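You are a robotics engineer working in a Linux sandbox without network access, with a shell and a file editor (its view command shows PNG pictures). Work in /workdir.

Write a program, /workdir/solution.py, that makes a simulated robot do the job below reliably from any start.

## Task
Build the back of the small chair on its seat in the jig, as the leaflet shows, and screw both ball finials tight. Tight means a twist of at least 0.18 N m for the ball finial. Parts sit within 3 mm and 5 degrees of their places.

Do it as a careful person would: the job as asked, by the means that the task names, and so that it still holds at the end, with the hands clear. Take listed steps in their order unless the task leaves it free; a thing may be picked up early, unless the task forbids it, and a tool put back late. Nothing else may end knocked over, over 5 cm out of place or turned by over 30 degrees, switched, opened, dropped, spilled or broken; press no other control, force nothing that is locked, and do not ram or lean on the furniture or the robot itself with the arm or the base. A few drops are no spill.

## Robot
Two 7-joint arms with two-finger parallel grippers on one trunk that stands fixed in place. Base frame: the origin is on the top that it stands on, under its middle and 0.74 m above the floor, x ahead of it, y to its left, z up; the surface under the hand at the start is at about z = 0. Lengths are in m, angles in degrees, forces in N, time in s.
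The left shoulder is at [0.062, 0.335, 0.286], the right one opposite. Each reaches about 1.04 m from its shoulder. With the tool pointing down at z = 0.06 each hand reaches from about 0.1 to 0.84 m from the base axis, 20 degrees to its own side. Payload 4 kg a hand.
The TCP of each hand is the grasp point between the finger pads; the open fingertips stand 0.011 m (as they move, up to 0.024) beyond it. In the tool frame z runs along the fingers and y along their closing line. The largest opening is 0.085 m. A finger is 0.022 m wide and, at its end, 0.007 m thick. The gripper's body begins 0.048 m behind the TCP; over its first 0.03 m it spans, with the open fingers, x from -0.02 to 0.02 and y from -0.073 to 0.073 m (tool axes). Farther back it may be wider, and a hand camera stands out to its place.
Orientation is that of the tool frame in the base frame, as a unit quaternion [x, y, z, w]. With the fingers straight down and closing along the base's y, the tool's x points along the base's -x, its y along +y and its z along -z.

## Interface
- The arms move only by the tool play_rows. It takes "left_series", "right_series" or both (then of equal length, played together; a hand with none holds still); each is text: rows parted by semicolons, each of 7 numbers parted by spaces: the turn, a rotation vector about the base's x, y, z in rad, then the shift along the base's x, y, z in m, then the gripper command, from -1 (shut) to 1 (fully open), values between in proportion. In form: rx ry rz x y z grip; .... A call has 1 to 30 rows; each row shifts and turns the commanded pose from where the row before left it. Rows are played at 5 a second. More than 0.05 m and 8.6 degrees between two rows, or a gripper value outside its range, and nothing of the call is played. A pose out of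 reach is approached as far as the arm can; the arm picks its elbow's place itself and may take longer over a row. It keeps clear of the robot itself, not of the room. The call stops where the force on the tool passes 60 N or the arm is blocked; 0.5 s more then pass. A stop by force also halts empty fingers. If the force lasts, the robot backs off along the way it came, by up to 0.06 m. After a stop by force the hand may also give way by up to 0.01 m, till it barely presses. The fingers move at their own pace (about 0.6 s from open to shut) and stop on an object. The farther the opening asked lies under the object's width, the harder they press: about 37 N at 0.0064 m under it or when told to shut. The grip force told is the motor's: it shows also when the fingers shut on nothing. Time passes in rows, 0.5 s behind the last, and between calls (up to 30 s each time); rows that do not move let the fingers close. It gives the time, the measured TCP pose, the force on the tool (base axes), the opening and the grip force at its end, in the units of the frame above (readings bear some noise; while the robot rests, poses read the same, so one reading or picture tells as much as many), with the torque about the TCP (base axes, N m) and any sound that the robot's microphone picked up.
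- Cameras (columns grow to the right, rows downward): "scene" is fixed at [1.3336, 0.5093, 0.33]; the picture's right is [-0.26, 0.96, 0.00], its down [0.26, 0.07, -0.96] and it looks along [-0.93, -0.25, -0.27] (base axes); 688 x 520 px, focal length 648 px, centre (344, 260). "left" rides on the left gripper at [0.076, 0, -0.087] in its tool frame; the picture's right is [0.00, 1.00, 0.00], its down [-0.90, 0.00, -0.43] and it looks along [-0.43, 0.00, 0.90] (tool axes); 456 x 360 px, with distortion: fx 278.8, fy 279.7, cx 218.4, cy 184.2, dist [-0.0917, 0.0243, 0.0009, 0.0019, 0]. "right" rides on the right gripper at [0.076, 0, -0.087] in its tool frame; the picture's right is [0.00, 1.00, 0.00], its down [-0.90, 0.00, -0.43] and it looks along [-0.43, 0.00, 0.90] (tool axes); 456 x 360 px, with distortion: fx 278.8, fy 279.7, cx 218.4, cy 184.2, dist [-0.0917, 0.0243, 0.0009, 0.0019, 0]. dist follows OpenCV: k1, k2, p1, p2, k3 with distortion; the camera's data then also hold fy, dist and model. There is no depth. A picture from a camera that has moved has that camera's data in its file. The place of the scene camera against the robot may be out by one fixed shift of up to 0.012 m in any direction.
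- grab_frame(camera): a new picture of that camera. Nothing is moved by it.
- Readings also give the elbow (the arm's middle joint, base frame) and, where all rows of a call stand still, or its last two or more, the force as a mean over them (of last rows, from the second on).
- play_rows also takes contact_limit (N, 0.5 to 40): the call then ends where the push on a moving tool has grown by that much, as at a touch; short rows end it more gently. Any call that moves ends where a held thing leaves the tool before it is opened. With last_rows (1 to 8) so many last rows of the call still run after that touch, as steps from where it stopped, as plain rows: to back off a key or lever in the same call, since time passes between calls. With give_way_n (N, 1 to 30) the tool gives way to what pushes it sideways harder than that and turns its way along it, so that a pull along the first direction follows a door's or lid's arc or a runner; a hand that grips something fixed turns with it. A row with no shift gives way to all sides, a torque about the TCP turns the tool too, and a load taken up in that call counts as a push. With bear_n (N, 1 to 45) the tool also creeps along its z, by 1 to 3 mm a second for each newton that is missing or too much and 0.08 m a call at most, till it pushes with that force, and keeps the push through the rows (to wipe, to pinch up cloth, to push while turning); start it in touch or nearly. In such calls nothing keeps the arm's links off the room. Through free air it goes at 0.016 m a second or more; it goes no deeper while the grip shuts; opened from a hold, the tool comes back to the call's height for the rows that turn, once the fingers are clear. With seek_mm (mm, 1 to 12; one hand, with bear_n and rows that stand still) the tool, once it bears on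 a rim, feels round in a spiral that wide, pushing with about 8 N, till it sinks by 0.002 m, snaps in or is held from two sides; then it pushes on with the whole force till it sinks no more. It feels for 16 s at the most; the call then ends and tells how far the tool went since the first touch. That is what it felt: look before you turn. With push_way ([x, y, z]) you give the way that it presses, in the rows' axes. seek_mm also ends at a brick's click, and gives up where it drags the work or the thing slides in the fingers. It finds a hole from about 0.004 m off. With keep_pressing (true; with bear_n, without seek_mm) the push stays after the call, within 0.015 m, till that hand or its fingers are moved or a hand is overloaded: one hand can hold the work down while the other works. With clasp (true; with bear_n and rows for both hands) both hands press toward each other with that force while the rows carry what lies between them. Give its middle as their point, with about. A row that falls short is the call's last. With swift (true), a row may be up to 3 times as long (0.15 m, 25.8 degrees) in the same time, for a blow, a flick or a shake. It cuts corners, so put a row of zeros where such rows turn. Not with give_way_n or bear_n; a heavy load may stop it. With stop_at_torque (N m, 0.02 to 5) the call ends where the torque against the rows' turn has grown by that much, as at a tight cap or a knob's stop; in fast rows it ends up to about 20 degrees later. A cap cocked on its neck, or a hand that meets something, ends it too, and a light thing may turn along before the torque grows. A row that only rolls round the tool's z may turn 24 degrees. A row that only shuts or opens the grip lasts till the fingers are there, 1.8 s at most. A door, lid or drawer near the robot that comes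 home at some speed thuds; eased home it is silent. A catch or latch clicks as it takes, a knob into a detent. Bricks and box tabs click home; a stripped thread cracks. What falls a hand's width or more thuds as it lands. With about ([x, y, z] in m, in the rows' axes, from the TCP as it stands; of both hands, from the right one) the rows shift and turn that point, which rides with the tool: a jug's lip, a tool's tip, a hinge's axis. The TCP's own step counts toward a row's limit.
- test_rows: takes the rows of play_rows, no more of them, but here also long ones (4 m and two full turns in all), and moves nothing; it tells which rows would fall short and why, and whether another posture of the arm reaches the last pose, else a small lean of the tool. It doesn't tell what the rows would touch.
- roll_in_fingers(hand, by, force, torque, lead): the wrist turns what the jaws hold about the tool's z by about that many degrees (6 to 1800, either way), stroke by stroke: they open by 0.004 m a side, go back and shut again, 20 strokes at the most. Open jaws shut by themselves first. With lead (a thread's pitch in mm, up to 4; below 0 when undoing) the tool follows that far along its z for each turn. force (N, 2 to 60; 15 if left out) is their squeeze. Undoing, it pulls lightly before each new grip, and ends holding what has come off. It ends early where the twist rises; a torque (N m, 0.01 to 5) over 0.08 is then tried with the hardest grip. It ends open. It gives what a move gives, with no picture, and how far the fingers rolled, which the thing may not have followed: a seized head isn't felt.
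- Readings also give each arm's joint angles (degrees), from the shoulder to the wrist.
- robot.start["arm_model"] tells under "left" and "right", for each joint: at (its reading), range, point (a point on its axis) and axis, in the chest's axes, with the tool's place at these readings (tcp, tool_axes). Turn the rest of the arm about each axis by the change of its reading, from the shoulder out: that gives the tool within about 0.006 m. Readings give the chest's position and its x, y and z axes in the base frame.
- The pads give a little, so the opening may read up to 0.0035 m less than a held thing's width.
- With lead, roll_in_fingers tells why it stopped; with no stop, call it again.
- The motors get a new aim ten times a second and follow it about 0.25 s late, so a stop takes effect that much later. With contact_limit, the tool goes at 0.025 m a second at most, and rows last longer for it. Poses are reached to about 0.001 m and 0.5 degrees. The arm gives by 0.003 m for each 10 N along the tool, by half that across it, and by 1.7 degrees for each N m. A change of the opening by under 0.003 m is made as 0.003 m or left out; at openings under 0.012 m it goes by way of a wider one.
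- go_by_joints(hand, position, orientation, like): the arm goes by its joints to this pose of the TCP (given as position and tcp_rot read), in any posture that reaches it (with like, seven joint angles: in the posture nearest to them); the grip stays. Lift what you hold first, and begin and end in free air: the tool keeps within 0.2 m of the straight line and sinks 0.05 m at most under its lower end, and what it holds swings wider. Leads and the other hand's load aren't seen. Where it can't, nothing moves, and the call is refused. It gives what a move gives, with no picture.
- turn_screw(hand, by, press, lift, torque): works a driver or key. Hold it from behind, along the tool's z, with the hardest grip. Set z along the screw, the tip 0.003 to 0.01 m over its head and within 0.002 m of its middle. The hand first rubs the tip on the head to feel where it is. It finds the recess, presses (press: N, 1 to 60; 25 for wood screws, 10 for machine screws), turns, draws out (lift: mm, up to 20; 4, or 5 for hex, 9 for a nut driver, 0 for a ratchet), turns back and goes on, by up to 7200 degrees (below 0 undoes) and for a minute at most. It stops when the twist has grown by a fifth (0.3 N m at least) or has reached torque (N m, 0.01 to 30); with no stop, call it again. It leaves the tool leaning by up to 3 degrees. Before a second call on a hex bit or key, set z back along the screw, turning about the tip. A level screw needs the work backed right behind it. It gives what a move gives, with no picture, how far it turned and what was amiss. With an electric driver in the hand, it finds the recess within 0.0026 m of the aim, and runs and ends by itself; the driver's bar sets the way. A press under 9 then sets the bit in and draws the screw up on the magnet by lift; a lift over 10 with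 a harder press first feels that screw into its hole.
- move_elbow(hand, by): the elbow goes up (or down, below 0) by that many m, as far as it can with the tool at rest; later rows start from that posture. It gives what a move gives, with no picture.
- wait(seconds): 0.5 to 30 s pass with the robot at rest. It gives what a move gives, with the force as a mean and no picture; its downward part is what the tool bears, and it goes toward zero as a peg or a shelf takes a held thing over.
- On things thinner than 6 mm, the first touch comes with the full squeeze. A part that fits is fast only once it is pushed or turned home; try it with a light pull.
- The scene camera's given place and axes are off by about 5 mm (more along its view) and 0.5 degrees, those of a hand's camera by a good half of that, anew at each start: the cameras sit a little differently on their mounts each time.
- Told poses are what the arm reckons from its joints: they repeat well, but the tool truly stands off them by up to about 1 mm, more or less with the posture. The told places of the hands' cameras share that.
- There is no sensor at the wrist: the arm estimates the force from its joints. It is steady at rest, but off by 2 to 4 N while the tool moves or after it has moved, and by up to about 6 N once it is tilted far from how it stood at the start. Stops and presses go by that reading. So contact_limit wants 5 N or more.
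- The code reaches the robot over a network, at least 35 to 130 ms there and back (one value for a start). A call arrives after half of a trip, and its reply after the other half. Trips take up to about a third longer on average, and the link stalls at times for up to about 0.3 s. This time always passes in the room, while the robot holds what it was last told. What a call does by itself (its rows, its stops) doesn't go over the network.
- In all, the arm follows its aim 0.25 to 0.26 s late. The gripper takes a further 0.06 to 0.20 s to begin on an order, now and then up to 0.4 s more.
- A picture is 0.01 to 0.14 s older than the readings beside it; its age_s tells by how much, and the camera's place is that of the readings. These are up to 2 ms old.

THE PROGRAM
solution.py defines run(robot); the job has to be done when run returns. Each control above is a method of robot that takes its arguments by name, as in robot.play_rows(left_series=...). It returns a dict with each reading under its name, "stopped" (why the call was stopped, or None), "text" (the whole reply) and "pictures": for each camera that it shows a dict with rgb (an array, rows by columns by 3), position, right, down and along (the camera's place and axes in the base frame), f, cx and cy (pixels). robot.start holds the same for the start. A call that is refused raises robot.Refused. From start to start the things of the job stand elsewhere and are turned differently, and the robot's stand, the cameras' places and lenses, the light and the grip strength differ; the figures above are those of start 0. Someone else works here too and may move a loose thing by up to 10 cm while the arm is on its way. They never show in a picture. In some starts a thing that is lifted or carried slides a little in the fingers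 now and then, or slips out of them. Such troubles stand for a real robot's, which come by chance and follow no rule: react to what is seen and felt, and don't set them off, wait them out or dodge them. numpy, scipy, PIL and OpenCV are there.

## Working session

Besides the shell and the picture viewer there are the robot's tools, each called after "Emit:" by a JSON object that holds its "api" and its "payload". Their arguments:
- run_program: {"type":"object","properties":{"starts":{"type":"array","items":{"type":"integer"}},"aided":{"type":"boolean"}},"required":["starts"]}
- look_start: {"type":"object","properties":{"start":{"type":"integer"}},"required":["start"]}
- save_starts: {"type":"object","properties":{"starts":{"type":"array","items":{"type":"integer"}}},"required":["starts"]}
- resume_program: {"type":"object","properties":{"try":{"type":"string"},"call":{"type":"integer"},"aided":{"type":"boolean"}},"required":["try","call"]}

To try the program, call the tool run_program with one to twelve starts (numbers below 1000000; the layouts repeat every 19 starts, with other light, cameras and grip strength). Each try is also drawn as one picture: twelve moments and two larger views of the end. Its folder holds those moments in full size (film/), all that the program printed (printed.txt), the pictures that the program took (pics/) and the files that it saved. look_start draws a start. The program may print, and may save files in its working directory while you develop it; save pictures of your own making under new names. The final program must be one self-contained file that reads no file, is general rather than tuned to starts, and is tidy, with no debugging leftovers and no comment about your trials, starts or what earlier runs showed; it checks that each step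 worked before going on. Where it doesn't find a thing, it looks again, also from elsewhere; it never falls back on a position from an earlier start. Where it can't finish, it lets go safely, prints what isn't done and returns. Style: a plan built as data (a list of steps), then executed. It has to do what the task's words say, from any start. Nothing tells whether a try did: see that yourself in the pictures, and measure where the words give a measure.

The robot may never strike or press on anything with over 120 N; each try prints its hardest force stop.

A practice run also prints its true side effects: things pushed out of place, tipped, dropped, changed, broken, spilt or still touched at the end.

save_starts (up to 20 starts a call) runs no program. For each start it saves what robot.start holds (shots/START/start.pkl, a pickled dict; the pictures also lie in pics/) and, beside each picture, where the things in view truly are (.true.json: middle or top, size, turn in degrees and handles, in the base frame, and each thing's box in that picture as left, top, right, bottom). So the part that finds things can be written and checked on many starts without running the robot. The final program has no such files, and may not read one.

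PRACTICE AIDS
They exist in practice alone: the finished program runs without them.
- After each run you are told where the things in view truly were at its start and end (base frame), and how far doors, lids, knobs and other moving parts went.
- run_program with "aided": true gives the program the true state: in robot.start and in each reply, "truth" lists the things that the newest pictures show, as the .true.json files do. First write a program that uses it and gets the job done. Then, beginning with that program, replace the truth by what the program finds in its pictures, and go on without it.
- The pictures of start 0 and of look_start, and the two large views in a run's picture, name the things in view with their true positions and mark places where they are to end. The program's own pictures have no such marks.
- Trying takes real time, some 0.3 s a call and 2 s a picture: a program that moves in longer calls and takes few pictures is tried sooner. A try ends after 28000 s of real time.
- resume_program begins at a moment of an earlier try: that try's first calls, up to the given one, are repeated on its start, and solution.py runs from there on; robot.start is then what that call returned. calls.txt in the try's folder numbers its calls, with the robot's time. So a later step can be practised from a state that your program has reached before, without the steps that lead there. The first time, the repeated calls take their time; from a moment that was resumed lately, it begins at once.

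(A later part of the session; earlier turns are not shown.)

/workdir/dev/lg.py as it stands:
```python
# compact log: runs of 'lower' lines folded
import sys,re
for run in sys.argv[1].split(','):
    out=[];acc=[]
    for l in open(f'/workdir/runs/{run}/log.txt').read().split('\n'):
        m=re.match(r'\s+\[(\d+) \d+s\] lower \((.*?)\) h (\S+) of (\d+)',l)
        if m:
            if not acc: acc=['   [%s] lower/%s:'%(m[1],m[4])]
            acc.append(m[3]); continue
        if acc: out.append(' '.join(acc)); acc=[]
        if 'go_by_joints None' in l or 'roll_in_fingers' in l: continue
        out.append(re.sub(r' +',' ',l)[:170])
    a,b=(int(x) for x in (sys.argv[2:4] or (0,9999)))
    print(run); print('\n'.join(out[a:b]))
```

Emit:
{"api": "run_program", "payload": {"starts": [132,133,134,135,136,137,138,139,140,141,142,143], "aided": true}}

```text
start 132: the program ran to its end; ended at 2867 s after 1658 calls; force stops 0; side effects: none; picture: runs/039_start132/film.png
truly, at the start (base frame, m): chair post middle [0.12, -0.05, 0.123], turned 45.0 degrees; chair post middle [0.17, 0.0, 0.123], turned 45.0 degrees; lower back rail middle [0.599, 0.274, 0.01], turned 136.0 degrees; turned spindle middle [0.144, -0.117, 0.084], turned 45.0 degrees; turned spindle middle [0.175, -0.086, 0.084], turned 45.0 degrees; turned spindle middle [0.206, -0.055, 0.084], turned 45.0 degrees; turned spindle middle [0.238, -0.024, 0.084], turned 45.0 degrees; vase splat middle [0.24, -0.12, 0.084], turned 45.0 degrees; arched crest rail middle [0.636, 0.385, 0.023], turned -29.0 degrees; ball finial middle [0.84, 0.348, 0.013], turned -103.0 degrees; ball finial middle [0.774, 0.441, 0.013], turned -102.0 degrees; small chair seat middle [0.431,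 0.134, 0.025], turned 45.0 degrees; leaflet middle [0.395, 0.605, 0.133], turned 38.0 degrees
truly, at the end (base frame, m): chair post middle [0.275, 0.113, 0.136], turned 45.0 degrees; chair post middle [0.452, 0.29, 0.136], turned 135.0 degrees; lower back rail middle [0.364, 0.201, 0.081], turned 45.0 degrees; turned spindle middle [0.301, 0.139, 0.151], turned 43.0 degrees; turned spindle middle [-0.151, 0.267, 0.008], turned -43.0 degrees; turned spindle middle [0.4, 0.238, 0.151], turned 36.0 degrees; turned spindle middle [0.426, 0.264, 0.151], turned 46.0 degrees; vase splat middle [0.364, 0.201, 0.151], turned 45.0 degrees; arched crest rail middle [0.363, 0.201, 0.235], turned 45.0 degrees; ball finial middle [0.275, 0.113, 0.267], turned -180.0 degrees; ball finial middle [0.452, 0.29, 0.267], turned -147.0 degrees; small chair seat middle [0.431, 0.134, 0.025], turned 45.0 degrees

start 133: the program ran to its end; ended at 2805 s after 1558 calls; force stops 0; side effects: none; picture: runs/039_start133/film.png
truly, at the start (base frame, m): chair post middle [0.12, -0.05, 0.123], turned 45.0 degrees; chair post middle [0.17, 0.0, 0.123], turned 45.0 degrees; lower back rail middle [0.611, 0.271, 0.01], turned -44.0 degrees; turned spindle middle [0.144, -0.117, 0.084], turned 45.0 degrees; turned spindle middle [0.175, -0.086, 0.084], turned 45.0 degrees; turned spindle middle [0.206, -0.055, 0.084], turned 45.0 degrees; turned spindle middle [0.238, -0.024, 0.084], turned 45.0 degrees; vase splat middle [0.24, -0.12, 0.084], turned 45.0 degrees; arched crest rail middle [0.699, 0.371, 0.023], turned -67.0 degrees; ball finial middle [0.853, 0.418, 0.013], turned -98.0 degrees; ball finial middle [0.391, 0.351, 0.013], turned 32.0 degrees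; small chair seat middle [0.431, 0.134, 0.025], turned 45.0 degrees; leaflet middle [0.41, 0.599, 0.133], turned 39.0 degrees
truly, at the end (base frame, m): chair post middle [0.276, 0.113, 0.136], turned 44.0 degrees; chair post middle [0.453, 0.29, 0.136], turned -45.0 degrees; lower back rail middle [0.365, 0.201, 0.081], turned -135.0 degrees; turned spindle middle [0.303, 0.139, 0.151], turned -84.0 degrees; turned spindle middle [0.328, 0.164, 0.151], turned -87.0 degrees; turned spindle middle [0.401, 0.238, 0.151], turned 59.0 degrees; turned spindle middle [0.427, 0.263, 0.151], turned -89.0 degrees; vase splat middle [0.372, 0.199, 0.041], turned -56.0 degrees; arched crest rail middle [0.365, 0.201, 0.235], turned -135.0 degrees; ball finial middle [0.276, 0.113, 0.267], turned -152.0 degrees; ball finial middle [0.453, 0.29, 0.267], turned 73.0 degrees; small chair seat middle [0.432, 0.134, 0.025], turned 45.0 degrees

start 134: the program ran to its end; ended at 3488 s after 1934 calls; force stops 0; side effects: none; picture: runs/039_start134/film.png
truly, at the start (base frame, m): chair post middle [0.12, -0.05, 0.123], turned 45.0 degrees; chair post middle [0.17, 0.0, 0.123], turned 45.0 degrees; lower back rail middle [0.599, 0.276, 0.01], turned 137.0 degrees; turned spindle middle [0.144, -0.117, 0.084], turned 45.0 degrees; turned spindle middle [0.175, -0.086, 0.084], turned 45.0 degrees; turned spindle middle [0.206, -0.055, 0.084], turned 45.0 degrees; turned spindle middle [0.238, -0.024, 0.084], turned 45.0 degrees; vase splat middle [0.24, -0.12, 0.084], turned 45.0 degrees; arched crest rail middle [0.649, 0.338, 0.023], turned 129.0 degrees; ball finial middle [0.812, 0.437, 0.013], turned 10.0 degrees; ball finial middle [0.624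, 0.458, 0.013], turned 114.0 degrees; leaflet middle [0.324, 0.582, 0.133], turned 45.0 degrees; small chair seat middle [0.431, 0.134, 0.025], turned 45.0 degrees
truly, at the end (base frame, m): chair post middle [0.276, 0.113, 0.136], turned 45.0 degrees; chair post middle [0.453, 0.29, 0.136], turned -45.0 degrees; lower back rail middle [0.365, 0.201, 0.081], turned -135.0 degrees; turned spindle middle [0.328, 0.165, 0.151], turned 135.0 degrees; turned spindle middle [0.303, 0.139, 0.151], turned -63.0 degrees; turned spindle middle [0.402, 0.238, 0.151], turned -30.0 degrees; turned spindle middle [0.427, 0.263, 0.151], turned 73.0 degrees; vase splat middle [0.365, 0.201, 0.151], turned -135.0 degrees; arched crest rail middle [0.365, 0.201, 0.235], turned 45.0 degrees; ball finial middle [0.276, 0.113, 0.267], turned 115.0 degrees; ball finial middle [0.453, 0.29, 0.267], turned -11.0 degrees; small chair seat middle [0.432, 0.134, 0.025], turned 45.0 degrees

start 135: the program ran to its end; ended at 2305 s after 1371 calls; force stops 0; side effects: none; picture: runs/039_start135/film.png
truly, at the start (base frame, m): chair post middle [0.12, -0.05, 0.123], turned 45.0 degrees; chair post middle [0.17, 0.0, 0.123], turned 45.0 degrees; lower back rail middle [0.609, 0.279, 0.01], turned 137.0 degrees; turned spindle middle [0.144, -0.117, 0.084], turned 45.0 degrees; turned spindle middle [0.175, -0.086, 0.084], turned 45.0 degrees; turned spindle middle [0.206, -0.055, 0.084], turned 45.0 degrees; turned spindle middle [0.238, -0.024, 0.084], turned 45.0 degrees; vase splat middle [0.24, -0.12, 0.084], turned 45.0 degrees; arched crest rail middle [0.63, 0.374, 0.023], turned -38.0 degrees; ball finial middle [0.719, 0.418, 0.013], turned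 37.0 degrees; ball finial middle [0.664, 0.483, 0.013], turned -148.0 degrees; leaflet middle [0.414, 0.607, 0.133], turned 55.0 degrees; small chair seat middle [0.431, 0.134, 0.025], turned 45.0 degrees
truly, at the end (base frame, m): chair post middle [0.276, 0.113, 0.136], turned 45.0 degrees; chair post middle [0.453, 0.29, 0.136], turned 45.0 degrees; lower back rail middle [0.365, 0.201, 0.081], turned -135.0 degrees; turned spindle middle [0.302, 0.139, 0.151], turned -90.0 degrees; turned spindle middle [0.328, 0.165, 0.151], turned 29.0 degrees; turned spindle middle [0.402, 0.238, 0.151], turned -180.0 degrees; turned spindle middle [0.427, 0.263, 0.151], turned -177.0 degrees; vase splat middle [0.365, 0.201, 0.151], turned 45.0 degrees; arched crest rail middle [0.365, 0.201, 0.235], turned 45.0 degrees; ball finial middle [0.276, 0.113, 0.267], turned -119.0 degrees; ball finial middle [0.453, 0.29, 0.267], turned 93.0 degrees; small chair seat middle [0.432, 0.134, 0.025], turned 45.0 degrees

start 136: the program ran to its end; ended at 2986 s after 1723 calls; force stops 0; side effects: none; picture: runs/039_start136/film.png
truly, at the start (base frame, m): chair post middle [0.12, -0.05, 0.123], turned 45.0 degrees; chair post middle [0.17, 0.0, 0.123], turned 45.0 degrees; lower back rail middle [0.601, 0.3, 0.01], turned 132.0 degrees; turned spindle middle [0.144, -0.117, 0.084], turned 45.0 degrees; turned spindle middle [0.175, -0.086, 0.084], turned 45.0 degrees; turned spindle middle [0.206, -0.055, 0.084], turned 45.0 degrees; turned spindle middle [0.238, -0.024, 0.084], turned 45.0 degrees; vase splat middle [0.24, -0.12, 0.084], turned 45.0 degrees; arched crest rail middle [0.664, 0.336, 0.023], turned 139.0 degrees; ball finial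 middle [0.64, 0.457, 0.013], turned 57.0 degrees; ball finial middle [0.829, 0.41, 0.013], turned -98.0 degrees; leaflet middle [0.39, 0.497, 0.133], turned 48.0 degrees; small chair seat middle [0.431, 0.134, 0.025], turned 45.0 degrees
truly, at the end (base frame, m): chair post middle [0.276, 0.113, 0.136], turned -135.0 degrees; chair post middle [0.453, 0.29, 0.136], turned 46.0 degrees; lower back rail middle [0.364, 0.202, 0.081], turned 45.0 degrees; turned spindle middle [0.302, 0.14, 0.151], turned -8.0 degrees; turned spindle middle [0.327, 0.165, 0.151], turned -134.0 degrees; turned spindle middle [0.401, 0.238, 0.151], turned 34.0 degrees; turned spindle middle [0.426, 0.263, 0.151], turned 121.0 degrees; vase splat middle [0.364, 0.201, 0.151], turned -135.0 degrees; arched crest rail middle [0.364, 0.201, 0.235], turned 45.0 degrees; ball finial middle [0.453, 0.29, 0.267], turned 87.0 degrees; ball finial middle [0.276, 0.113, 0.267], turned -46.0 degrees; small chair seat middle [0.431, 0.134, 0.025], turned 45.0 degrees

start 137: the program ran to its end; ended at 2612 s after 1528 calls; force stops 0; side effects: none; picture: runs/039_start137/film.png
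truly, at the start (base frame, m): chair post middle [0.12, -0.05, 0.123], turned 45.0 degrees; chair post middle [0.17, 0.0, 0.123], turned 45.0 degrees; lower back rail middle [0.564, 0.385, 0.01], turned 151.0 degrees; turned spindle middle [0.144, -0.117, 0.084], turned 45.0 degrees; turned spindle middle [0.175, -0.086, 0.084], turned 45.0 degrees; turned spindle middle [0.206, -0.055, 0.084], turned 45.0 degrees; turned spindle middle [0.238, -0.024, 0.084], turned 45.0 degrees; vase splat middle [0.24, -0.12, 0.084], turned 45.0 degrees; arched crest rail middle [0.823, 0.374, 0.023], turned -137.0 degrees; ball finial middle [0.694, 0.41, 0.013], turned 139.0 degrees; ball finial middle [0.547, 0.555, 0.013], turned -29.0 degrees; small chair seat middle [0.431, 0.134, 0.025], turned 45.0 degrees; leaflet middle [0.347, 0.597, 0.133], turned 47.0 degrees
truly, at the end (base frame, m): chair post middle [0.276, 0.113, 0.136], turned 45.0 degrees; chair post middle [0.453, 0.29, 0.136], turned 45.0 degrees; lower back rail middle [0.364, 0.202, 0.081], turned -135.0 degrees; turned spindle middle [0.302, 0.14, 0.151], turned 98.0 degrees; turned spindle middle [0.328, 0.165, 0.151], turned 120.0 degrees; turned spindle middle [0.401, 0.238, 0.151], turned -57.0 degrees; turned spindle middle [0.427, 0.264, 0.151], turned 46.0 degrees; vase splat middle [0.365, 0.202, 0.151], turned 45.0 degrees; arched crest rail middle [0.364, 0.202, 0.235], turned -135.0 degrees; ball finial middle [0.453, 0.29, 0.267], turned 170.0 degrees; ball finial middle [0.276, 0.113, 0.267], turned 36.0 degrees; small chair seat middle [0.431, 0.134, 0.025], turned 45.0 degrees

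start 138: the program ran to its end; ended at 2668 s after 1537 calls; force stops 0; side effects: none; picture: runs/039_start138/film.png
truly, at the start (base frame, m): chair post middle [0.049, -0.12, 0.123], turned 45.0 degrees; chair post middle [0.099, -0.071, 0.123], turned 45.0 degrees; lower back rail middle [0.514, 0.211, 0.01], turned 136.0 degrees; turned spindle middle [0.074, -0.188, 0.084], turned 45.0 degrees; turned spindle middle [0.105, -0.157, 0.084], turned 45.0 degrees; turned spindle middle [0.136, -0.126, 0.084], turned 45.0 degrees; turned spindle middle [0.167, -0.095, 0.084], turned 45.0 degrees; vase splat middle [0.17, -0.191, 0.084], turned 45.0 degrees; arched crest rail middle [0.566, 0.251, 0.023], turned 139.0 degrees; ball finial middle [0.63, 0.368, 0.013], turned -116.0 degrees; ball finial middle [0.606, 0.303, 0.013], turned 65.0 degrees; leaflet middle [0.38, 0.546, 0.133], turned 57.0 degrees; small chair seat middle [0.361, 0.064, 0.025], turned 45.0 degrees
truly, at the end (base frame, m): chair post middle [0.205, 0.042, 0.136], turned -135.0 degrees; chair post middle [0.382, 0.219, 0.136], turned 45.0 degrees; lower back rail middle [0.293, 0.131, 0.081], turned 45.0 degrees; turned spindle middle [0.23, 0.068, 0.151], turned -150.0 degrees; turned spindle middle [0.256, 0.094, 0.151], turned 167.0 degrees; turned spindle middle [0.33, 0.167, 0.151], turned 43.0 degrees; turned spindle middle [0.355, 0.193, 0.151], turned 11.0 degrees; vase splat middle [0.293, 0.131, 0.151], turned 45.0 degrees; arched crest rail middle [0.293, 0.131, 0.235], turned 45.0 degrees; ball finial middle [0.205, 0.042, 0.267], turned 59.0 degrees; ball finial middle [0.382, 0.219, 0.267], turned 14.0 degrees; small chair seat middle [0.361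, 0.064, 0.025], turned 45.0 degrees

start 139: the program ran to its end; ended at 2343 s after 1424 calls; force stops 0; side effects: none; picture: runs/039_start139/film.png
truly, at the start (base frame, m): chair post middle [0.12, -0.05, 0.123], turned 45.0 degrees; chair post middle [0.17, 0.0, 0.123], turned 45.0 degrees; lower back rail middle [0.583, 0.301, 0.01], turned -39.0 degrees; turned spindle middle [0.144, -0.117, 0.084], turned 45.0 degrees; turned spindle middle [0.175, -0.086, 0.084], turned 45.0 degrees; turned spindle middle [0.206, -0.055, 0.084], turned 45.0 degrees; turned spindle middle [0.238, -0.024, 0.084], turned 45.0 degrees; vase splat middle [0.24, -0.12, 0.084], turned 45.0 degrees; arched crest rail middle [0.757, 0.534, 0.023], turned 96.0 degrees; ball finial middle [0.755, 0.326, 0.013], turned -62.0 degrees; ball finial middle [0.615, 0.385, 0.013], turned -18.0 degrees; leaflet middle [0.486, 0.645, 0.133], turned 47.0 degrees; small chair seat middle [0.431, 0.134, 0.025], turned 45.0 degrees
truly, at the end (base frame, m): chair post middle [0.276, 0.113, 0.136], turned 135.0 degrees; chair post middle [0.453, 0.29, 0.136], turned -135.0 degrees; lower back rail middle [0.365, 0.202, 0.081], turned 45.0 degrees; turned spindle middle [0.302, 0.14, 0.151], turned -163.0 degrees; turned spindle middle [0.328, 0.165, 0.151], turned 71.0 degrees; turned spindle middle [0.401, 0.238, 0.151], turned 60.0 degrees; turned spindle middle [0.427, 0.263, 0.151], turned -150.0 degrees; vase splat middle [0.365, 0.202, 0.151], turned 45.0 degrees; arched crest rail middle [0.364, 0.202, 0.235], turned 45.0 degrees; ball finial middle [0.276, 0.113, 0.267], turned 142.0 degrees; ball finial middle [0.453, 0.29, 0.267], turned -4.0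 degrees; small chair seat middle [0.431, 0.134, 0.025], turned 45.0 degrees

start 140: the program ran to its end; ended at 322 s after 166 calls; force stops 0; side effects: none; picture: runs/039_start140/film.png
truly, at the start (base frame, m): chair post middle [0.049, -0.12, 0.123], turned 45.0 degrees; chair post middle [0.099, -0.071, 0.123], turned 45.0 degrees; lower back rail middle [0.533, 0.237, 0.01], turned 128.0 degrees; turned spindle middle [0.073, -0.188, 0.084], turned 45.0 degrees; turned spindle middle [0.105, -0.157, 0.084], turned 45.0 degrees; turned spindle middle [0.136, -0.126, 0.084], turned 45.0 degrees; turned spindle middle [0.167, -0.095, 0.084], turned 45.0 degrees; vase splat middle [0.17, -0.191, 0.084], turned 45.0 degrees; arched crest rail middle [0.576, 0.285, 0.023], turned 136.0 degrees; ball finial middle [0.57, 0.453, 0.013], turned 56.0 degrees; ball finial middle [0.612, 0.391, 0.013], turned -113.0 degrees; small chair seat middle [0.361, 0.064, 0.025], turned 45.0 degrees; leaflet middle [0.424, 0.539, 0.133], turned 46.0 degrees
truly, at the end (base frame, m): chair post middle [0.049, -0.121, 0.123], turned 45.0 degrees; chair post middle [0.107, -0.128, 0.034], turned 115.0 degrees; lower back rail middle [0.533, 0.237, 0.01], turned 128.0 degrees; turned spindle middle [0.073, -0.188, 0.084], turned 45.0 degrees; turned spindle middle [0.105, -0.168, 0.084], turned 45.0 degrees; turned spindle middle [0.136, -0.126, 0.084], turned 45.0 degrees; turned spindle middle [0.167, -0.095, 0.084], turned 45.0 degrees; vase splat middle [0.176, -0.196, 0.084], turned 45.0 degrees; arched crest rail middle [0.576, 0.285, 0.023], turned 136.0 degrees; ball finial middle [0.57, 0.453, 0.013], turned 56.0 degrees; ball finial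 middle [0.612, 0.391, 0.013], turned -113.0 degrees; small chair seat middle [0.361, 0.064, 0.025], turned 45.0 degrees

start 141: the program ran to its end; ended at 2896 s after 1635 calls; force stops 0; side effects: none; picture: runs/039_start141/film.png
truly, at the start (base frame, m): chair post middle [0.12, -0.05, 0.123], turned 45.0 degrees; chair post middle [0.17, 0.0, 0.123], turned 45.0 degrees; lower back rail middle [0.625, 0.277, 0.01], turned -33.0 degrees; turned spindle middle [0.144, -0.117, 0.084], turned 45.0 degrees; turned spindle middle [0.175, -0.086, 0.084], turned 45.0 degrees; turned spindle middle [0.206, -0.055, 0.084], turned 45.0 degrees; turned spindle middle [0.238, -0.024, 0.084], turned 45.0 degrees; vase splat middle [0.24, -0.12, 0.084], turned 45.0 degrees; arched crest rail middle [0.646, 0.397, 0.023], turned 131.0 degrees; ball finial middle [0.644, 0.518, 0.013], turned -59.0 degrees; ball finial middle [0.776, 0.441, 0.013], turned -72.0 degrees; leaflet middle [0.362, 0.521, 0.133], turned 44.0 degrees; small chair seat middle [0.431, 0.134, 0.025], turned 45.0 degrees
truly, at the end (base frame, m): chair post middle [0.276, 0.113, 0.136], turned 135.0 degrees; chair post middle [0.453, 0.29, 0.136], turned -45.0 degrees; lower back rail middle [0.364, 0.201, 0.081], turned 45.0 degrees; turned spindle middle [0.302, 0.139, 0.151], turned -120.0 degrees; turned spindle middle [0.328, 0.165, 0.151], turned -165.0 degrees; turned spindle middle [0.401, 0.238, 0.151], turned 105.0 degrees; turned spindle middle [0.427, 0.263, 0.151], turned 63.0 degrees; vase splat middle [0.365, 0.201, 0.151], turned 45.0 degrees; arched crest rail middle [0.364, 0.202, 0.235], turned 45.0 degrees; ball finial middle [0.453, 0.29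, 0.267], turned 52.0 degrees; ball finial middle [0.276, 0.113, 0.267], turned 140.0 degrees; small chair seat middle [0.431, 0.134, 0.025], turned 45.0 degrees

start 142: the program ran to its end; ended at 2123 s after 1296 calls; force stops 0; side effects: none; picture: runs/039_start142/film.png
truly, at the start (base frame, m): chair post middle [0.049, -0.12, 0.123], turned 45.0 degrees; chair post middle [0.099, -0.071, 0.123], turned 45.0 degrees; lower back rail middle [0.498, 0.256, 0.01], turned 134.0 degrees; turned spindle middle [0.073, -0.188, 0.084], turned 45.0 degrees; turned spindle middle [0.105, -0.157, 0.084], turned 45.0 degrees; turned spindle middle [0.136, -0.126, 0.084], turned 45.0 degrees; turned spindle middle [0.167, -0.095, 0.084], turned 45.0 degrees; vase splat middle [0.17, -0.191, 0.084], turned 45.0 degrees; arched crest rail middle [0.715, 0.328, 0.023], turned -158.0 degrees; ball finial middle [0.581, 0.351, 0.013], turned 143.0 degrees; ball finial middle [0.514, 0.45, 0.013], turned -177.0 degrees; small chair seat middle [0.361, 0.064, 0.025], turned 45.0 degrees; leaflet middle [0.323, 0.537, 0.133], turned 47.0 degrees
truly, at the end (base frame, m): chair post middle [0.205, 0.043, 0.136], turned 45.0 degrees; chair post middle [0.382, 0.219, 0.136], turned 45.0 degrees; lower back rail middle [0.293, 0.131, 0.081], turned 45.0 degrees; turned spindle middle [0.231, 0.069, 0.151], turned 30.0 degrees; turned spindle middle [0.257, 0.094, 0.151], turned -165.0 degrees; turned spindle middle [0.33, 0.168, 0.151], turned 45.0 degrees; turned spindle middle [0.356, 0.194, 0.151], turned 60.0 degrees; vase splat middle [0.294, 0.131, 0.151], turned 45.0 degrees; arched crest rail middle [0.293, 0.131, 0.235], turned 45.0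 degrees; ball finial middle [0.382, 0.219, 0.267], turned 134.0 degrees; ball finial middle [0.205, 0.043, 0.267], turned -45.0 degrees; small chair seat middle [0.361, 0.064, 0.025], turned 45.0 degrees

start 143: the program ran to its end; ended at 2048 s after 1161 calls; force stops 0; side effects: none; picture: runs/039_start143/film.png
truly, at the start (base frame, m): chair post middle [0.049, -0.12, 0.123], turned 45.0 degrees; chair post middle [0.099, -0.071, 0.123], turned 45.0 degrees; lower back rail middle [0.525, 0.217, 0.01], turned 137.0 degrees; turned spindle middle [0.073, -0.188, 0.084], turned 45.0 degrees; turned spindle middle [0.105, -0.157, 0.084], turned 45.0 degrees; turned spindle middle [0.136, -0.126, 0.084], turned 45.0 degrees; turned spindle middle [0.167, -0.095, 0.084], turned 45.0 degrees; vase splat middle [0.17, -0.191, 0.084], turned 45.0 degrees; arched crest rail middle [0.565, 0.277, 0.023], turned 142.0 degrees; ball finial middle [0.545, 0.404, 0.013], turned 65.0 degrees; ball finial middle [0.615, 0.438, 0.013], turned -121.0 degrees; leaflet middle [0.352, 0.52, 0.133], turned 29.0 degrees; small chair seat middle [0.361, 0.064, 0.025], turned 45.0 degrees
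truly, at the end (base frame, m): chair post middle [0.205, 0.043, 0.136], turned 45.0 degrees; chair post middle [0.382, 0.219, 0.136], turned 45.0 degrees; lower back rail middle [0.294, 0.132, 0.081], turned -135.0 degrees; turned spindle middle [0.232, 0.069, 0.151], turned 60.0 degrees; turned spindle middle [0.257, 0.095, 0.151], turned 165.0 degrees; turned spindle middle [0.33, 0.168, 0.151], turned 47.0 degrees; turned spindle middle [0.356, 0.194, 0.151], turned 108.0 degrees; vase splat middle [0.294, 0.132, 0.151], turned -135.0 degrees; arched crest rail middle [0.293, 0.131, 0.235], turned -135.0 degrees; ball finial middle [0.382, 0.219, 0.267], turned 31.0 degrees; ball finial middle [0.201, 0.042, 0.263], turned -109.0 degrees; small chair seat middle [0.361, 0.064, 0.025], turned 45.0 degrees
```

```bash
cd /workdir; echo drops $(cat runs/039*/log.txt | grep -c ^DROP); for s in $(seq 132 143); do echo "== $s: $(grep -c ^DROP runs/039_start$s/log.txt) drops"; grep -v "^ \|^done\|^DROP\|^FOUND\|slipped out" runs/039_start$s/log.txt | cut -c1-150 | uniq -c; done; grep -h "STOP" runs/039*/log.txt | grep -v "left the tool\|sank and" | cut -c1-200
```

```text
drops 130
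== 132: 12 drops
      1 first post: the left hand did not arrive: out of reach
      1 second post: the left hand did not arrive: out of reach
      2 third spindle: the spindle is nowhere to be seen
      1 GIVEN UP third spindle
== 133: 12 drops
      1 second post: the left hand did not arrive: out of reach
      2 splat: there is no way to grasp the splat
      1 GIVEN UP splat
== 134: 11 drops
      1 third spindle: the fingers met something over the spindle
      1 crest rail: the crest rail does not come to sit in its place
== 135: 11 drops
      1 splat: the splat is no longer where it was
== 136: 13 drops
      1 second post: the left hand did not arrive: out of reach
      1 splat: the fingers met something over the splat
      1 splat: the splat is nowhere to be seen
      1 splat: the fingers did not close on the splat as they should
== 137: 12 drops
      1 splat: the splat is nowhere to be seen
      1 crest rail: the crest rail does not come to sit in its place
== 138: 11 drops
      1 second post: the left hand did not arrive: out of reach
      1 lower rail: the lower rail does not come to sit in its place
      1 fourth spindle: there is no way to grasp the spindle
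== 139: 11 drops
      1 first post: the left hand did not arrive: out of reach
      1 first spindle: the spindle finds nothing to bear on
      1 second finial: the finial is no longer where it was
      1 second finial: the left hand did not arrive: stopped in row 1 (left hand): the arm was blocked (upper arm on something outside); the commanded pose is
== 140: 1 drops
      1 first post: the left hand did not arrive: out of reach
      2 first post: there is no way to grasp the post
      1 not done: first post, second post, lower rail, first spindle, second spindle, third spindle, fourth spindle, splat, crest rail, first finial, second f
== 141: 12 drops
      1 first post: the left hand did not arrive: out of reach
== 142: 13 drops
      1 splat: the left hand finds no free way
== 143: 11 drops
      1 first spindle: the fingers did not close on the spindle as they should
      1 fourth spindle: the fingers met something over the spindle
   [1380] STOP stopped in row 1 (left hand): the arm was blocked (upper arm on something outside); the commanded pose is now the measured one
```

```bash
cd /workdir; f(){ python3 dev/lg.py 039_start$1 | grep -B$3 -A$4 -m1 "$2" | cut -c1-175; echo; }; f 140 "no way" 12 6; f 133 "no way" 9 5; f 132 "nowhere" 10 0; f 139 "was blocked" 8 6; python3 dev/lg.py 039_start143 | tail -14 | cut -c1-175
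```

```text
 [82] move_elbow None : [[1.0, 0.0, 0.0], [0.0, 1.0, 0.0], [0.0, 0.0, 1.0]]
 [83 140s] picked post tilt 45 cost 5.0 open 33 width 24.1
DROP post lane row 20 at [86 96 89] -> [([99, 83, 148], 20)]
 [88 153s] follow failed 25 goal [0.39 0.23 0.13] [-0.5 -0.5 -0.7] miss [-27.7 -26.8 6.4] 0.1 q [ 35. 38. -18. 132. -79. 34. -18.] [ -1. 40. 5. 103. -31. 78. -22.] min ea
first post: the left hand did not arrive: out of reach
   [99] lower/18: 61.6
 [107] STOP stopped in row 2 (left hand): the held thing left the tool; the commanded pose is now the measured one
   [107] lower/18: 6.3
 [109 190s] follow failed 3 goal [ 0.11 -0.06 0.13] [-0.48 -0.53 -0.7 ] miss [0.7 0.6 0.3] 0.1 q [ 33. 36. -19. 134. -81. 35. -18.] [ 33. 32. -18. 133. -76. 37. -25.] min
 [127 213s] search post [('0.84', 658), ('0.84', 658), ('0.84', 658)]
 [140 257s] confirm post True q0.84 n493 err[-0.4 0.6 -0.5] tilt92/92
FOUND post [-314 44 33] up [-0.33 -0.94 -0.03]
first post: there is no way to grasp the post
 [155 276s] search post [('0.85', 674), ('0.85', 674), ('0.85', 674)]
 [166 322s] confirm post True q0.83 n506 err[0. 0.9 0. ] tilt92/92
FOUND post [-314 44 34] up [-0.33 -0.94 -0.03]
first post: there is no way to grasp the post
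not done: first post, second post, lower rail, first spindle, second spindle, third spindle, fourth spindle, splat, crest rail, first finial, second finial
 [166 322s] end; cpu 107

 [1133 2078s] nudged splat [ 2 66 41] -> [ 2 96 41]
 [1146] move_elbow None : [[1.0, 0.0, 0.0], [0.0, 1.0, 0.0], [0.0, 0.0, 1.0]]
 [1148 2107s] confirm splat False q0.49 n146 err[-6. 4.1 0. ] tilt90/90
 [1163 2131s] search splat [('0.61', 259)]
 [1172 2143s] confirm splat False q0.46 n315 err[-14.7 20.5 9. ] tilt90/85
 [1184] move_elbow None : [[1.0, 0.0, 0.0], [0.0, 1.0, 0.0], [0.0, 0.0, 1.0]]
 [1186 2162s] search splat [('0.73', 598), ('0.60', 460)]
 [1201 2190s] confirm splat True q0.81 n261 err[-0.5 -0.5 -0. ] tilt90/90
FOUND splat [ 3 89 41] up [-0.98 0.2 0. ]
splat: there is no way to grasp the splat
 [1217 2231s] search splat [('0.83', 240), ('0.53', 539)]
 [1234 2267s] confirm splat True q0.74 n221 err[ 0.7 -1.3 -1.9] tilt90/90
FOUND splat [ 3 87 39] up [-0.98 0.19 -0. ]
splat: there is no way to grasp the splat
GIVEN UP splat

 [840] move_elbow None : [[1.0, 0.0, 0.0], [0.0, 1.0, 0.0], [0.0, 0.0, 1.0]]
DROP spindle lane row 5 at [-237 31 126] -> [([-319, 506, 8], 92)]
 [846 1563s] follow failed 42 goal [ 0.31 -0.05 0.17] [-0.35 0.36 -0.87] miss [-42.7 87. 40.1] 45.8 q [-45. 68. -30. 138. -28. 28. 163.] [ 7. 26. -40. 106. -8. 62. 32.] m
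third spindle: the spindle slipped out of the fingers
 [861 1581s] search spindle [('0.58', 225), ('0.56', 159), ('0.55', 175)]
 [873 1615s] confirm spindle False q0.21 n438 err[111.8 -62.8 90.9] tilt92/62
 [885 1633s] confirm spindle False q0.50 n408 err[-67.9 -48.6 -93.2] tilt0/94
 [902 1660s] search spindle [('0.53', 359)]
 [914 1712s] confirm spindle False q0.48 n436 err[ -68.5 -61.5 -109.1] tilt0/86
 [946 1742s] search spindle []
third spindle: the spindle is nowhere to be seen

second finial: the finial slipped out of the fingers
 [1326 2201s] search finial [('0.78', 335)]
 [1336 2212s] confirm finial True q0.82 n246 err[ 0.8 0.1 -0.3] tilt180/180
FOUND finial [208 -2 19] up [ 0. 0. -1.]
 [1348 2230s] picked finial tilt 45 cost 2.7 open 49 width 26.3
 [1352] move_elbow None : [[1.0, 0.0, 0.0], [0.0, 1.0, 0.0], [0.0, 0.0, 1.0]]
   [1360] lower/0: 0.2
 [1375 2268s] confirm finial True q0.77 n247 err[0.2 0.5 0.5] tilt90/91
 [1380] STOP stopped in row 1 (left hand): the arm was blocked (upper arm on something outside); the commanded pose is now the measured one
 [1380 2276s] follow failed 13 goal [0.64 0.35 0.07] [-0.21 -0.69 -0.69] miss [ 0.2 -0.8 23. ] 1.8 q [ -5. 65. -29. 43. 32. 96. 15.] [-36. 80. -63. 43. 20. 92. 108.] min 
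second finial: the left hand did not arrive: stopped in row 1 (left hand): the arm was blocked (upper arm on something outside); the commanded pose is now the measured on
 [1397 2301s] picked finial tilt 46 cost 3.0 open 49 width 26.3
 [1404 2315s] watch q0.80 n79 seen [0.4 0. 0.1] 1.1 err[-1.1 0.2 0.9] tilt1/0
   [1409] lower/4: 4.5 4.1 0.0
 [1422 2338s] inspect q0.81 n120 off [0.5 6.8 0.1] err[-0.1 0.1 0.4] tilt0/0

DROP finial lane row 4 at [141 -25 82] -> [([193, -26, 18], 137)]
 [1071 1917s] follow failed 20 goal [ 0.3 -0.03 0.12] [-0.5 -0.5 -0.71] miss [188.6 187.2 -8.4] 0.2 q [ -2. 63. 3. 61. -30. 93. -32.] [ 3. 54. 2. 76. -32. 86. -34.] min e
second finial: the finial slipped out of the fingers
 [1089 1946s] search finial [('0.83', 285)]
 [1100 1958s] confirm finial True q0.65 n238 err[-0.7 -1. -2.4] tilt137/113
FOUND finial [192 -27 16] up [ 0.92 -0.04 -0.39]
 [1110 1972s] picked finial tilt 53 cost 3.9 open 49 width 27.0
 [1117 1985s] watch q0.56 n109 seen [ 0.6 -0.2 0.6] 1.7 err[ 1.9 -0.6 -0.5] tilt24/0
   [1121] lower/4: 5.4 4.6 4.1 -6.2
 [1161 2048s] confirm finial True q0.75 n236 err[ 2.1 -0.9 -0.9] tilt35/10
 [1161 2048s] inspect q0.75 n236 off [1.9 1.7 9.6] err[ 2.1 -0.9 -0.9] tilt35/10
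done: second finial
 [1161 2048s] end; cpu 340
```

```bash
cd /workdir; f(){ python3 dev/lg.py 039_start$1 | grep -B$3 -A$4 -m1 "$2" | cut -c1-150; echo; }; f 134 "does not come" 24 10; f 138 "does not come" 24 6
```

```text
 [1298 2369s] picked splat tilt 60 cost 6.8 open 62 width 40.0
 [1307 2385s] watch q0.63 n271 seen [-2.2 2.2 -1.8] 0.7 MOVED err[-1.8 2.7 -0.9] tilt0/1
   [1315] lower/12: 10.6 12.1 -0.1
 [1327 2416s] inspect q0.54 n242 off [ 0.6 -1. 0.2] err[ 0. 1. -1.5] tilt0/0
done: splat
 [1339 2435s] confirm crest rail True q0.77 n821 err[-0.4 0.9 0. ] tilt0/0
 [1349 2448s] picked crest rail tilt 0 cost 0.0 open 44 width 22.0
DROP crest rail lane row 11 at [ 0 54 299] -> [([-5, 43, 60], 0)]
 [1360 2471s] follow failed 16 goal [0.36 0.2 0.33] [ 0. 0. -1.] miss [ 28.8 -28.9 1.8] 0.1 q [ 36. 31. 10. 103. -7. 48. -67.] [ 36. 8. 12. 93. -2. 79
crest rail: the crest rail slipped out of the fingers
 [1379 2505s] search crest rail [('0.75', 495), ('0.75', 494), ('0.58', 483)]
 [1390 2543s] confirm crest rail True q0.83 n480 err[0.3 1.2 0. ] tilt0/0
FOUND crest rail [-4 44 60] up [-0. -0. 1.]
 [1400 2568s] nudged crest rail [-4 44 60] -> [26 44 60]
 [1411 2584s] confirm crest rail True q0.86 n575 err[-0. 0.9 0. ] tilt0/0
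 [1421 2616s] nudged crest rail [21 44 60] -> [-39 44 60]
 [1434 2643s] confirm crest rail True q0.84 n470 err[0.2 1.3 0. ] tilt0/0
 [1446 2669s] nudged crest rail [-30 43 60] -> [ 0 43 60]
 [1456 2680s] confirm crest rail True q0.84 n637 err[0.8 1.4 0. ] tilt0/0
 [1471 2721s] nudged crest rail [-10 44 60] -> [-40 44 60]
 [1484 2748s] confirm crest rail True q0.81 n470 err[1.4 0.9 0. ] tilt0/0
 [1494 2776s] nudged crest rail [-31 44 60] -> [29 44 60]
 [1505 2791s] confirm crest rail True q0.83 n506 err[0.7 1.3 0. ] tilt0/0
 [1513 2813s] nudged crest rail [24 44 60] -> [-6 44 60]
crest rail: the crest rail does not come to sit in its place
 [1523 2824s] confirm crest rail True q0.80 n642 err[-0. 0.8 0. ] tilt0/0
 [1535 2855s] nudged crest rail [ 5 43 60] -> [35 43 60]
 [1546 2871s] confirm crest rail True q0.84 n615 err[0.2 0.3 0. ] tilt0/0
 [1555 2895s] nudged crest rail [30 43 60] -> [60 43 60]
 [1564] move_elbow None hardest press of base, trunk or arm so far: 65 N | stops so far: 1
 [1571 2922s] confirm crest rail True q0.85 n556 err[0.3 1. 0. ] tilt0/0
 [1580 2952s] nudged crest rail [51 44 60] -> [81 44 60]
 [1589] move_elbow None hardest press of base, trunk or arm so far: 65 N | stops so far: 1
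 [1596 2978s] confirm crest rail True q0.83 n590 err[0.5 0.5 0. ] tilt0/0
 [1604 2991s] picked crest rail tilt 30 cost 4.4 open 31 width 22.0

DROP lower rail lane row 13 at [237 -12 244] -> [([198, -44, 15], 90)]
 [257 502s] follow failed 40 goal [0.58 0.24 0.12] [-0. -0. -1.] miss [-41.7 -21.1 153.6] 59.3 q [ 10. 41. -6. 101. 6. 38. 24.] [13. 26. 1. 79. -0. 75
lower rail: the lower rail slipped out of the fingers
 [275 530s] search lower rail [('0.87', 935), ('0.87', 935), ('0.87', 935)]
 [286 568s] confirm lower rail True q0.90 n677 err[ 0.1 -1.4 0. ] tilt90/90
FOUND lower rail [197 -45 15] up [-1. 0.01 0. ]
 [295 590s] nudged lower rail [197 -45 15] -> [197 15 15]
 [304 599s] confirm lower rail True q0.88 n683 err[ 0.1 -1.5 0. ] tilt90/90
 [314 619s] nudged lower rail [197 7 15] -> [197 -23 15]
 [325 634s] confirm lower rail True q0.90 n657 err[-0.1 -0.7 0. ] tilt90/90
 [334 655s] nudged lower rail [198 -15 15] -> [198 15 15]
 [343 664s] confirm lower rail True q0.88 n680 err[-0.2 -1.7 0. ] tilt90/90
 [356 691s] nudged lower rail [198 6 15] -> [198 -84 15]
 [367 704s] confirm lower rail True q0.90 n729 err[ 0.5 -1.3 0. ] tilt90/90
 [367 704s] hand over lower rail
 [375 719s] picked lower rail tilt 0 cost 3.4 open 29 width 20.0
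 [382 732s] watch q0.83 n211 seen [-1.5 -0.4 -0.2] 0.3 err[ 0.9 -0.1 -0.4] tilt45/45
   [402] lower/0: 0.4
 [405 774s] handed over lower rail
 [420 803s] confirm lower rail True q0.88 n702 err[-0.2 -1. 0. ] tilt0/0
 [432 822s] picked lower rail tilt 0 cost 0.2 open 52 width 30.0
 [440 830s] watch q0.80 n224 seen [-0.3 -0.3 -1.5] 0.1 err[-0.4 -0.4 0.7] tilt0/0
   [447] lower/181: 0.3
 [452 855s] inspect q0.88 n360 off [ 0.1 -1.8 0.3] err[-0.8 -1.4 -1.1] tilt0/0
lower rail: the lower rail does not come to sit in its place
done: lower rail
 [463] move_elbow None : [[1.0, 0.0, 0.0], [0.0, 1.0, 0.0], [0.0, 0.0, 1.0]]
 [464 876s] picked spindle tilt 0 cost 0.0 open 34 width 11.6
DROP spindle lane row 9 at [-108 33 104] -> [([-50, 47, 45], 92)]
 [470 889s] follow failed 34 goal [0.29 0.26 0.18] [ 0. 0. -1.] miss [ -31.4 -245.7 53.9] 0.2 q [ 59. 28. -24. 99. 13. 56. 62.] [ 40. 16. -23. 104. 7.
first spindle: the spindle slipped out of the fingers
```

```bash
cd /workdir; grep -l "post slipped" runs/0[0-3]*/log.txt | grep -v "035_\|039_"; echo; grep -H "hardest press" runs/03[4-9]*/log.txt | cut -c6-130 | awk -F: '!s[$1]++'; grep -h "force stops\|hardest" runs/039*/printed.txt | head -3; echo; grep -h "^DROP spindle\|^DROP finial" runs/039*/log.txt runs/035*/log.txt | sed 's/DROP //; s/lane row [0-9]* //' | awk '{$1=substr($1,1,1)}1' | tr -d ',()' | tr -s ' ' | sed 's/\[ /[/g; s/ at / /; s/ -> \[\[/>/' | tr '\n' ';' | cut -c1-3800; echo; grep -h -A3 "nudged" runs/039*/log.txt | grep "nudged\|confirm" | sed 's/ \+/ /g' | cut -c1-100 | grep -A1 "nudged \(splat\|spindle\|finial\|post\)" | grep -v "^--" | head -50
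```

```text
runs/025_start8/log.txt
runs/028_start5/log.txt

039_start134/log.txt:   [872 1703s] follow failed 16 goal [0.15 0.11 0.18] [-0. -0. -1.] miss [ -1.7 -96.9  23.1] 0.1 q [ 48.
039_start139/log.txt:   [1380 2276s] follow failed 13 goal [0.64 0.35 0.07] [-0.21 -0.69 -0.69] miss [ 0.2 -0.8 23. ] 1.8 q [
039_start141/log.txt:   [954] move_elbow None hardest press of base, trunk or arm so far: 57 N

s [-250 24 44]>-249 25 84] 0];s [52 184 50]>128 198 8] 92];s [-237 31 126]>-319 506 8] 92];f [125 30 212]>466 80 13] 81];f [168 175 140]>310 -17 13] 83];s [90 131 140]>239 245 8] 92];s [50 95 137]>52 94 151] 0];s [-142 186 65]>-81 184 8] 92];s [-87 95 136]>-35 205 8] 92];f [219 54 226]>59 -16 50] 82];f [344 41 54]>297 -56 13] 90];s [-249 25 74]>-250 26 84] 0];s [-232 149 74]>-199 208 8] 92];s [-52 132 141]>-50 224 8] 92];s [-284 117 73]>-272 190 8] 92];f [239 -20 59]>188 5 13] 81];f [313 107 52]>298 -33 13] 81];s [-237 78 74]>-184 137 8] 92];s [51 150 96]>65 133 63] 31];s [-325 40 74]>-263 3 32] 92];s [-311 92 74]>-288 217 8] 92];f [125 5 157]>432 20 13] 90 [352 -74 13] 90];f [33 136 279]>334 157 13] 82];s [89 95 135]>89 -3 45] 92];s [-222 168 60]>-178 230 8] 92];s [-337 25 75]>-358 -48 31] 93];s [-142 185 50]>-75 182 8] 92];f [324 100 62]>318 135 13] 81];f [-51 8 273]>-74 -21 50] 90];s [-25 186 50]>77 261 8] 92];s [-268 73 75]>-267 72 96] 1];s [-259 127 74]>-253 332 8] 92];s [-178 185 50]>-212 186 72] 1];f [308 -6 54]>306 -10 13] 81];f [244 190 58]>263 197 16] 128];s [-108 33 104]>-50 47 45] 92];s [-93 50 134]>-34 28 45] 92];s [-103 157 119]>-17 176 8] 92];s [-311 63 74]>-198 -6 8] 92];f [380 1 58]>418 -26 13] 82];s [87 113 155]>21 226 8] 92];s [-24 185 50]>32 192 8] 92];s [-52 95 137]>-57 -2 45] 92];s [-105 185 50]>-37 261 8] 92];f [255 73 184]>240 59 19] 180];f [140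 -22 105]>208 -2 19] 180];s [-248 25 75]>-260 32 84] 11];s [-249 114 74]>-303 31 32] 92];s [-226 170 59]>-191 227 8] 92];s [-311 92 74]>-284 225 8] 92];f [288 96 91]>262 67 13] 83];f [256 -77 63]>220 -162 19] 180];s [-200 22 74]>-161 16 39] 62];s [-292 25 44]>-293 24 84] 0];s [-221 91 74]>-179 68 39] 82];s [-106 177 89]>-38 220 8] 92];f [143 -25 88]>72 -25 50] 83];f [196 47 166]>248 14 13] 90];s [88 148 111]>91 128 66] 26];s [-48 73 134]>-62 65 109] 0];s [-111 152 127]>-32 171 8] 92];s [-339 64 75]>-323 153 8] 92];f [141 -25 82]>193 -26 18] 137];f [125 12 202]>342 4 13] 83];f [92 -23 96]>43 -97 50] 81];f [179 185 91]>240 128 16] 128 [201 212 13] 90];f [243 -13 56]>225 14 13] 90];f [162 -26 86]>292 3 13] 82];f [-127 185 173]>-257 187 13] 90];f [163 -26 85]>272 -97 13] 82];f [291 123 53]>233 26 19] 0];f [216 -24 51]>224 -34 13] 82];f [314 99 63]>360 183 13] 90];f [125 -9 219]>26 -36 50] 83];f [127 162 206]>110 219 13] 82];

 [148 290s] nudged post [-341 51 33] -> [-311 51 33]
 [157 300s] confirm post True q0.82 n562 err[ 0.8 -0.7 -1.2] tilt92/92
 [167 323s] nudged post [-324 51 33] -> [-294 51 33]
 [178 338s] confirm post True q0.71 n568 err[5.9 5.5 0.6] tilt92/92
 [465 906s] nudged spindle [239 245 8] -> [180 256 8]
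 [474 914s] confirm spindle True q0.87 n440 err[ 0.7 -0.6 -0.3] tilt92/92
 [484 948s] nudged spindle [190 252 8] -> [ 72 273 8]
 [494 959s] confirm spindle False q0.21 n438 err[-61.5 40.4 -0.3] tilt92/92
 [955 1786s] nudged splat [290 102 5] -> [290 72 5]
 [965 1795s] confirm splat False q0.17 n216 err[ 28.3 -29.9 0.9] tilt90/90
 [1114 2044s] nudged splat [56 61 41] -> [-4 65 41]
 [1125 2057s] confirm splat True q0.74 n414 err[-0.8 -0.1 0. ] tilt90/90
 [1133 2078s] nudged splat [ 2 66 41] -> [ 2 96 41]
 [1148 2107s] confirm splat False q0.49 n146 err[-6. 4.1 0. ] tilt90/90
 [128 270s] nudged post [-262 139 22] -> [-262 199 22]
 [145 307s] confirm post False q0.18 n576 err[-39.2 41.6 5.7] tilt95/99
 [1076 2036s] nudged splat [-358 -58 27] -> [-332 -73 27]
 [1087 2048s] confirm splat False q0.26 n282 err[14.7 2.1 -0.9] tilt90/90
 [1127 2110s] nudged splat [-343 -64 27] -> [-370 -49 27]
 [1137 2119s] confirm splat True q0.69 n411 err[ 0.2 0.5 -0.9] tilt90/91
 [1184 2190s] nudged splat [ 0 -41 41] -> [-30 -41 41]
 [1194 2200s] confirm splat True q0.77 n407 err[-0.8 0.4 0. ] tilt90/90
 [1252 2301s] nudged splat [-26 -40 41] -> [ 4 -40 41]
 [1262 2310s] confirm splat False q0.22 n236 err[21.1 21.4 0.5] tilt90/90
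 [1182 2068s] nudged splat [ -2 -19 41] -> [-32 -19 41]
 [1192 2078s] confirm splat True q0.71 n383 err[-0.7 -0.2 0. ] tilt90/90
 [793 1433s] nudged spindle [-199 -6 8] -> [-199 174 8]
 [810 1460s] confirm spindle False q0.12 n442 err[-114.4 131.6 -0.3] tilt92/92
 [844 1523s] nudged spindle [-212 -1 8] -> [-186 -16 8]
 [854 1531s] confirm spindle False q0.21 n334 err[28.4 6.5 -0.3] tilt92/92
 [888 1584s] nudged spindle [-212 0 8] -> [-212 30 8]
 [897 1592s] confirm spindle False q0.47 n197 err[-15.7 1.5 -0.3] tilt92/92
 [964 1730s] nudged spindle [-203 18 8] -> [-203 198 8]
 [974 1746s] confirm spindle True q0.71 n438 err[-0.5 -1.2 -0.3] tilt92/92
 [747 1303s] nudged splat [-313 9 29] -> [-343 6 29]
 [757 1312s] confirm splat True q0.76 n422 err[-0.3 -0.7 0.5] tilt90/90
 [834 1358s] nudged splat [-335 7 29] -> [-350 33 29]
 [848 1376s] confirm splat True q0.76 n420 err[ 0. -0.3 0.8] tilt90/90
```

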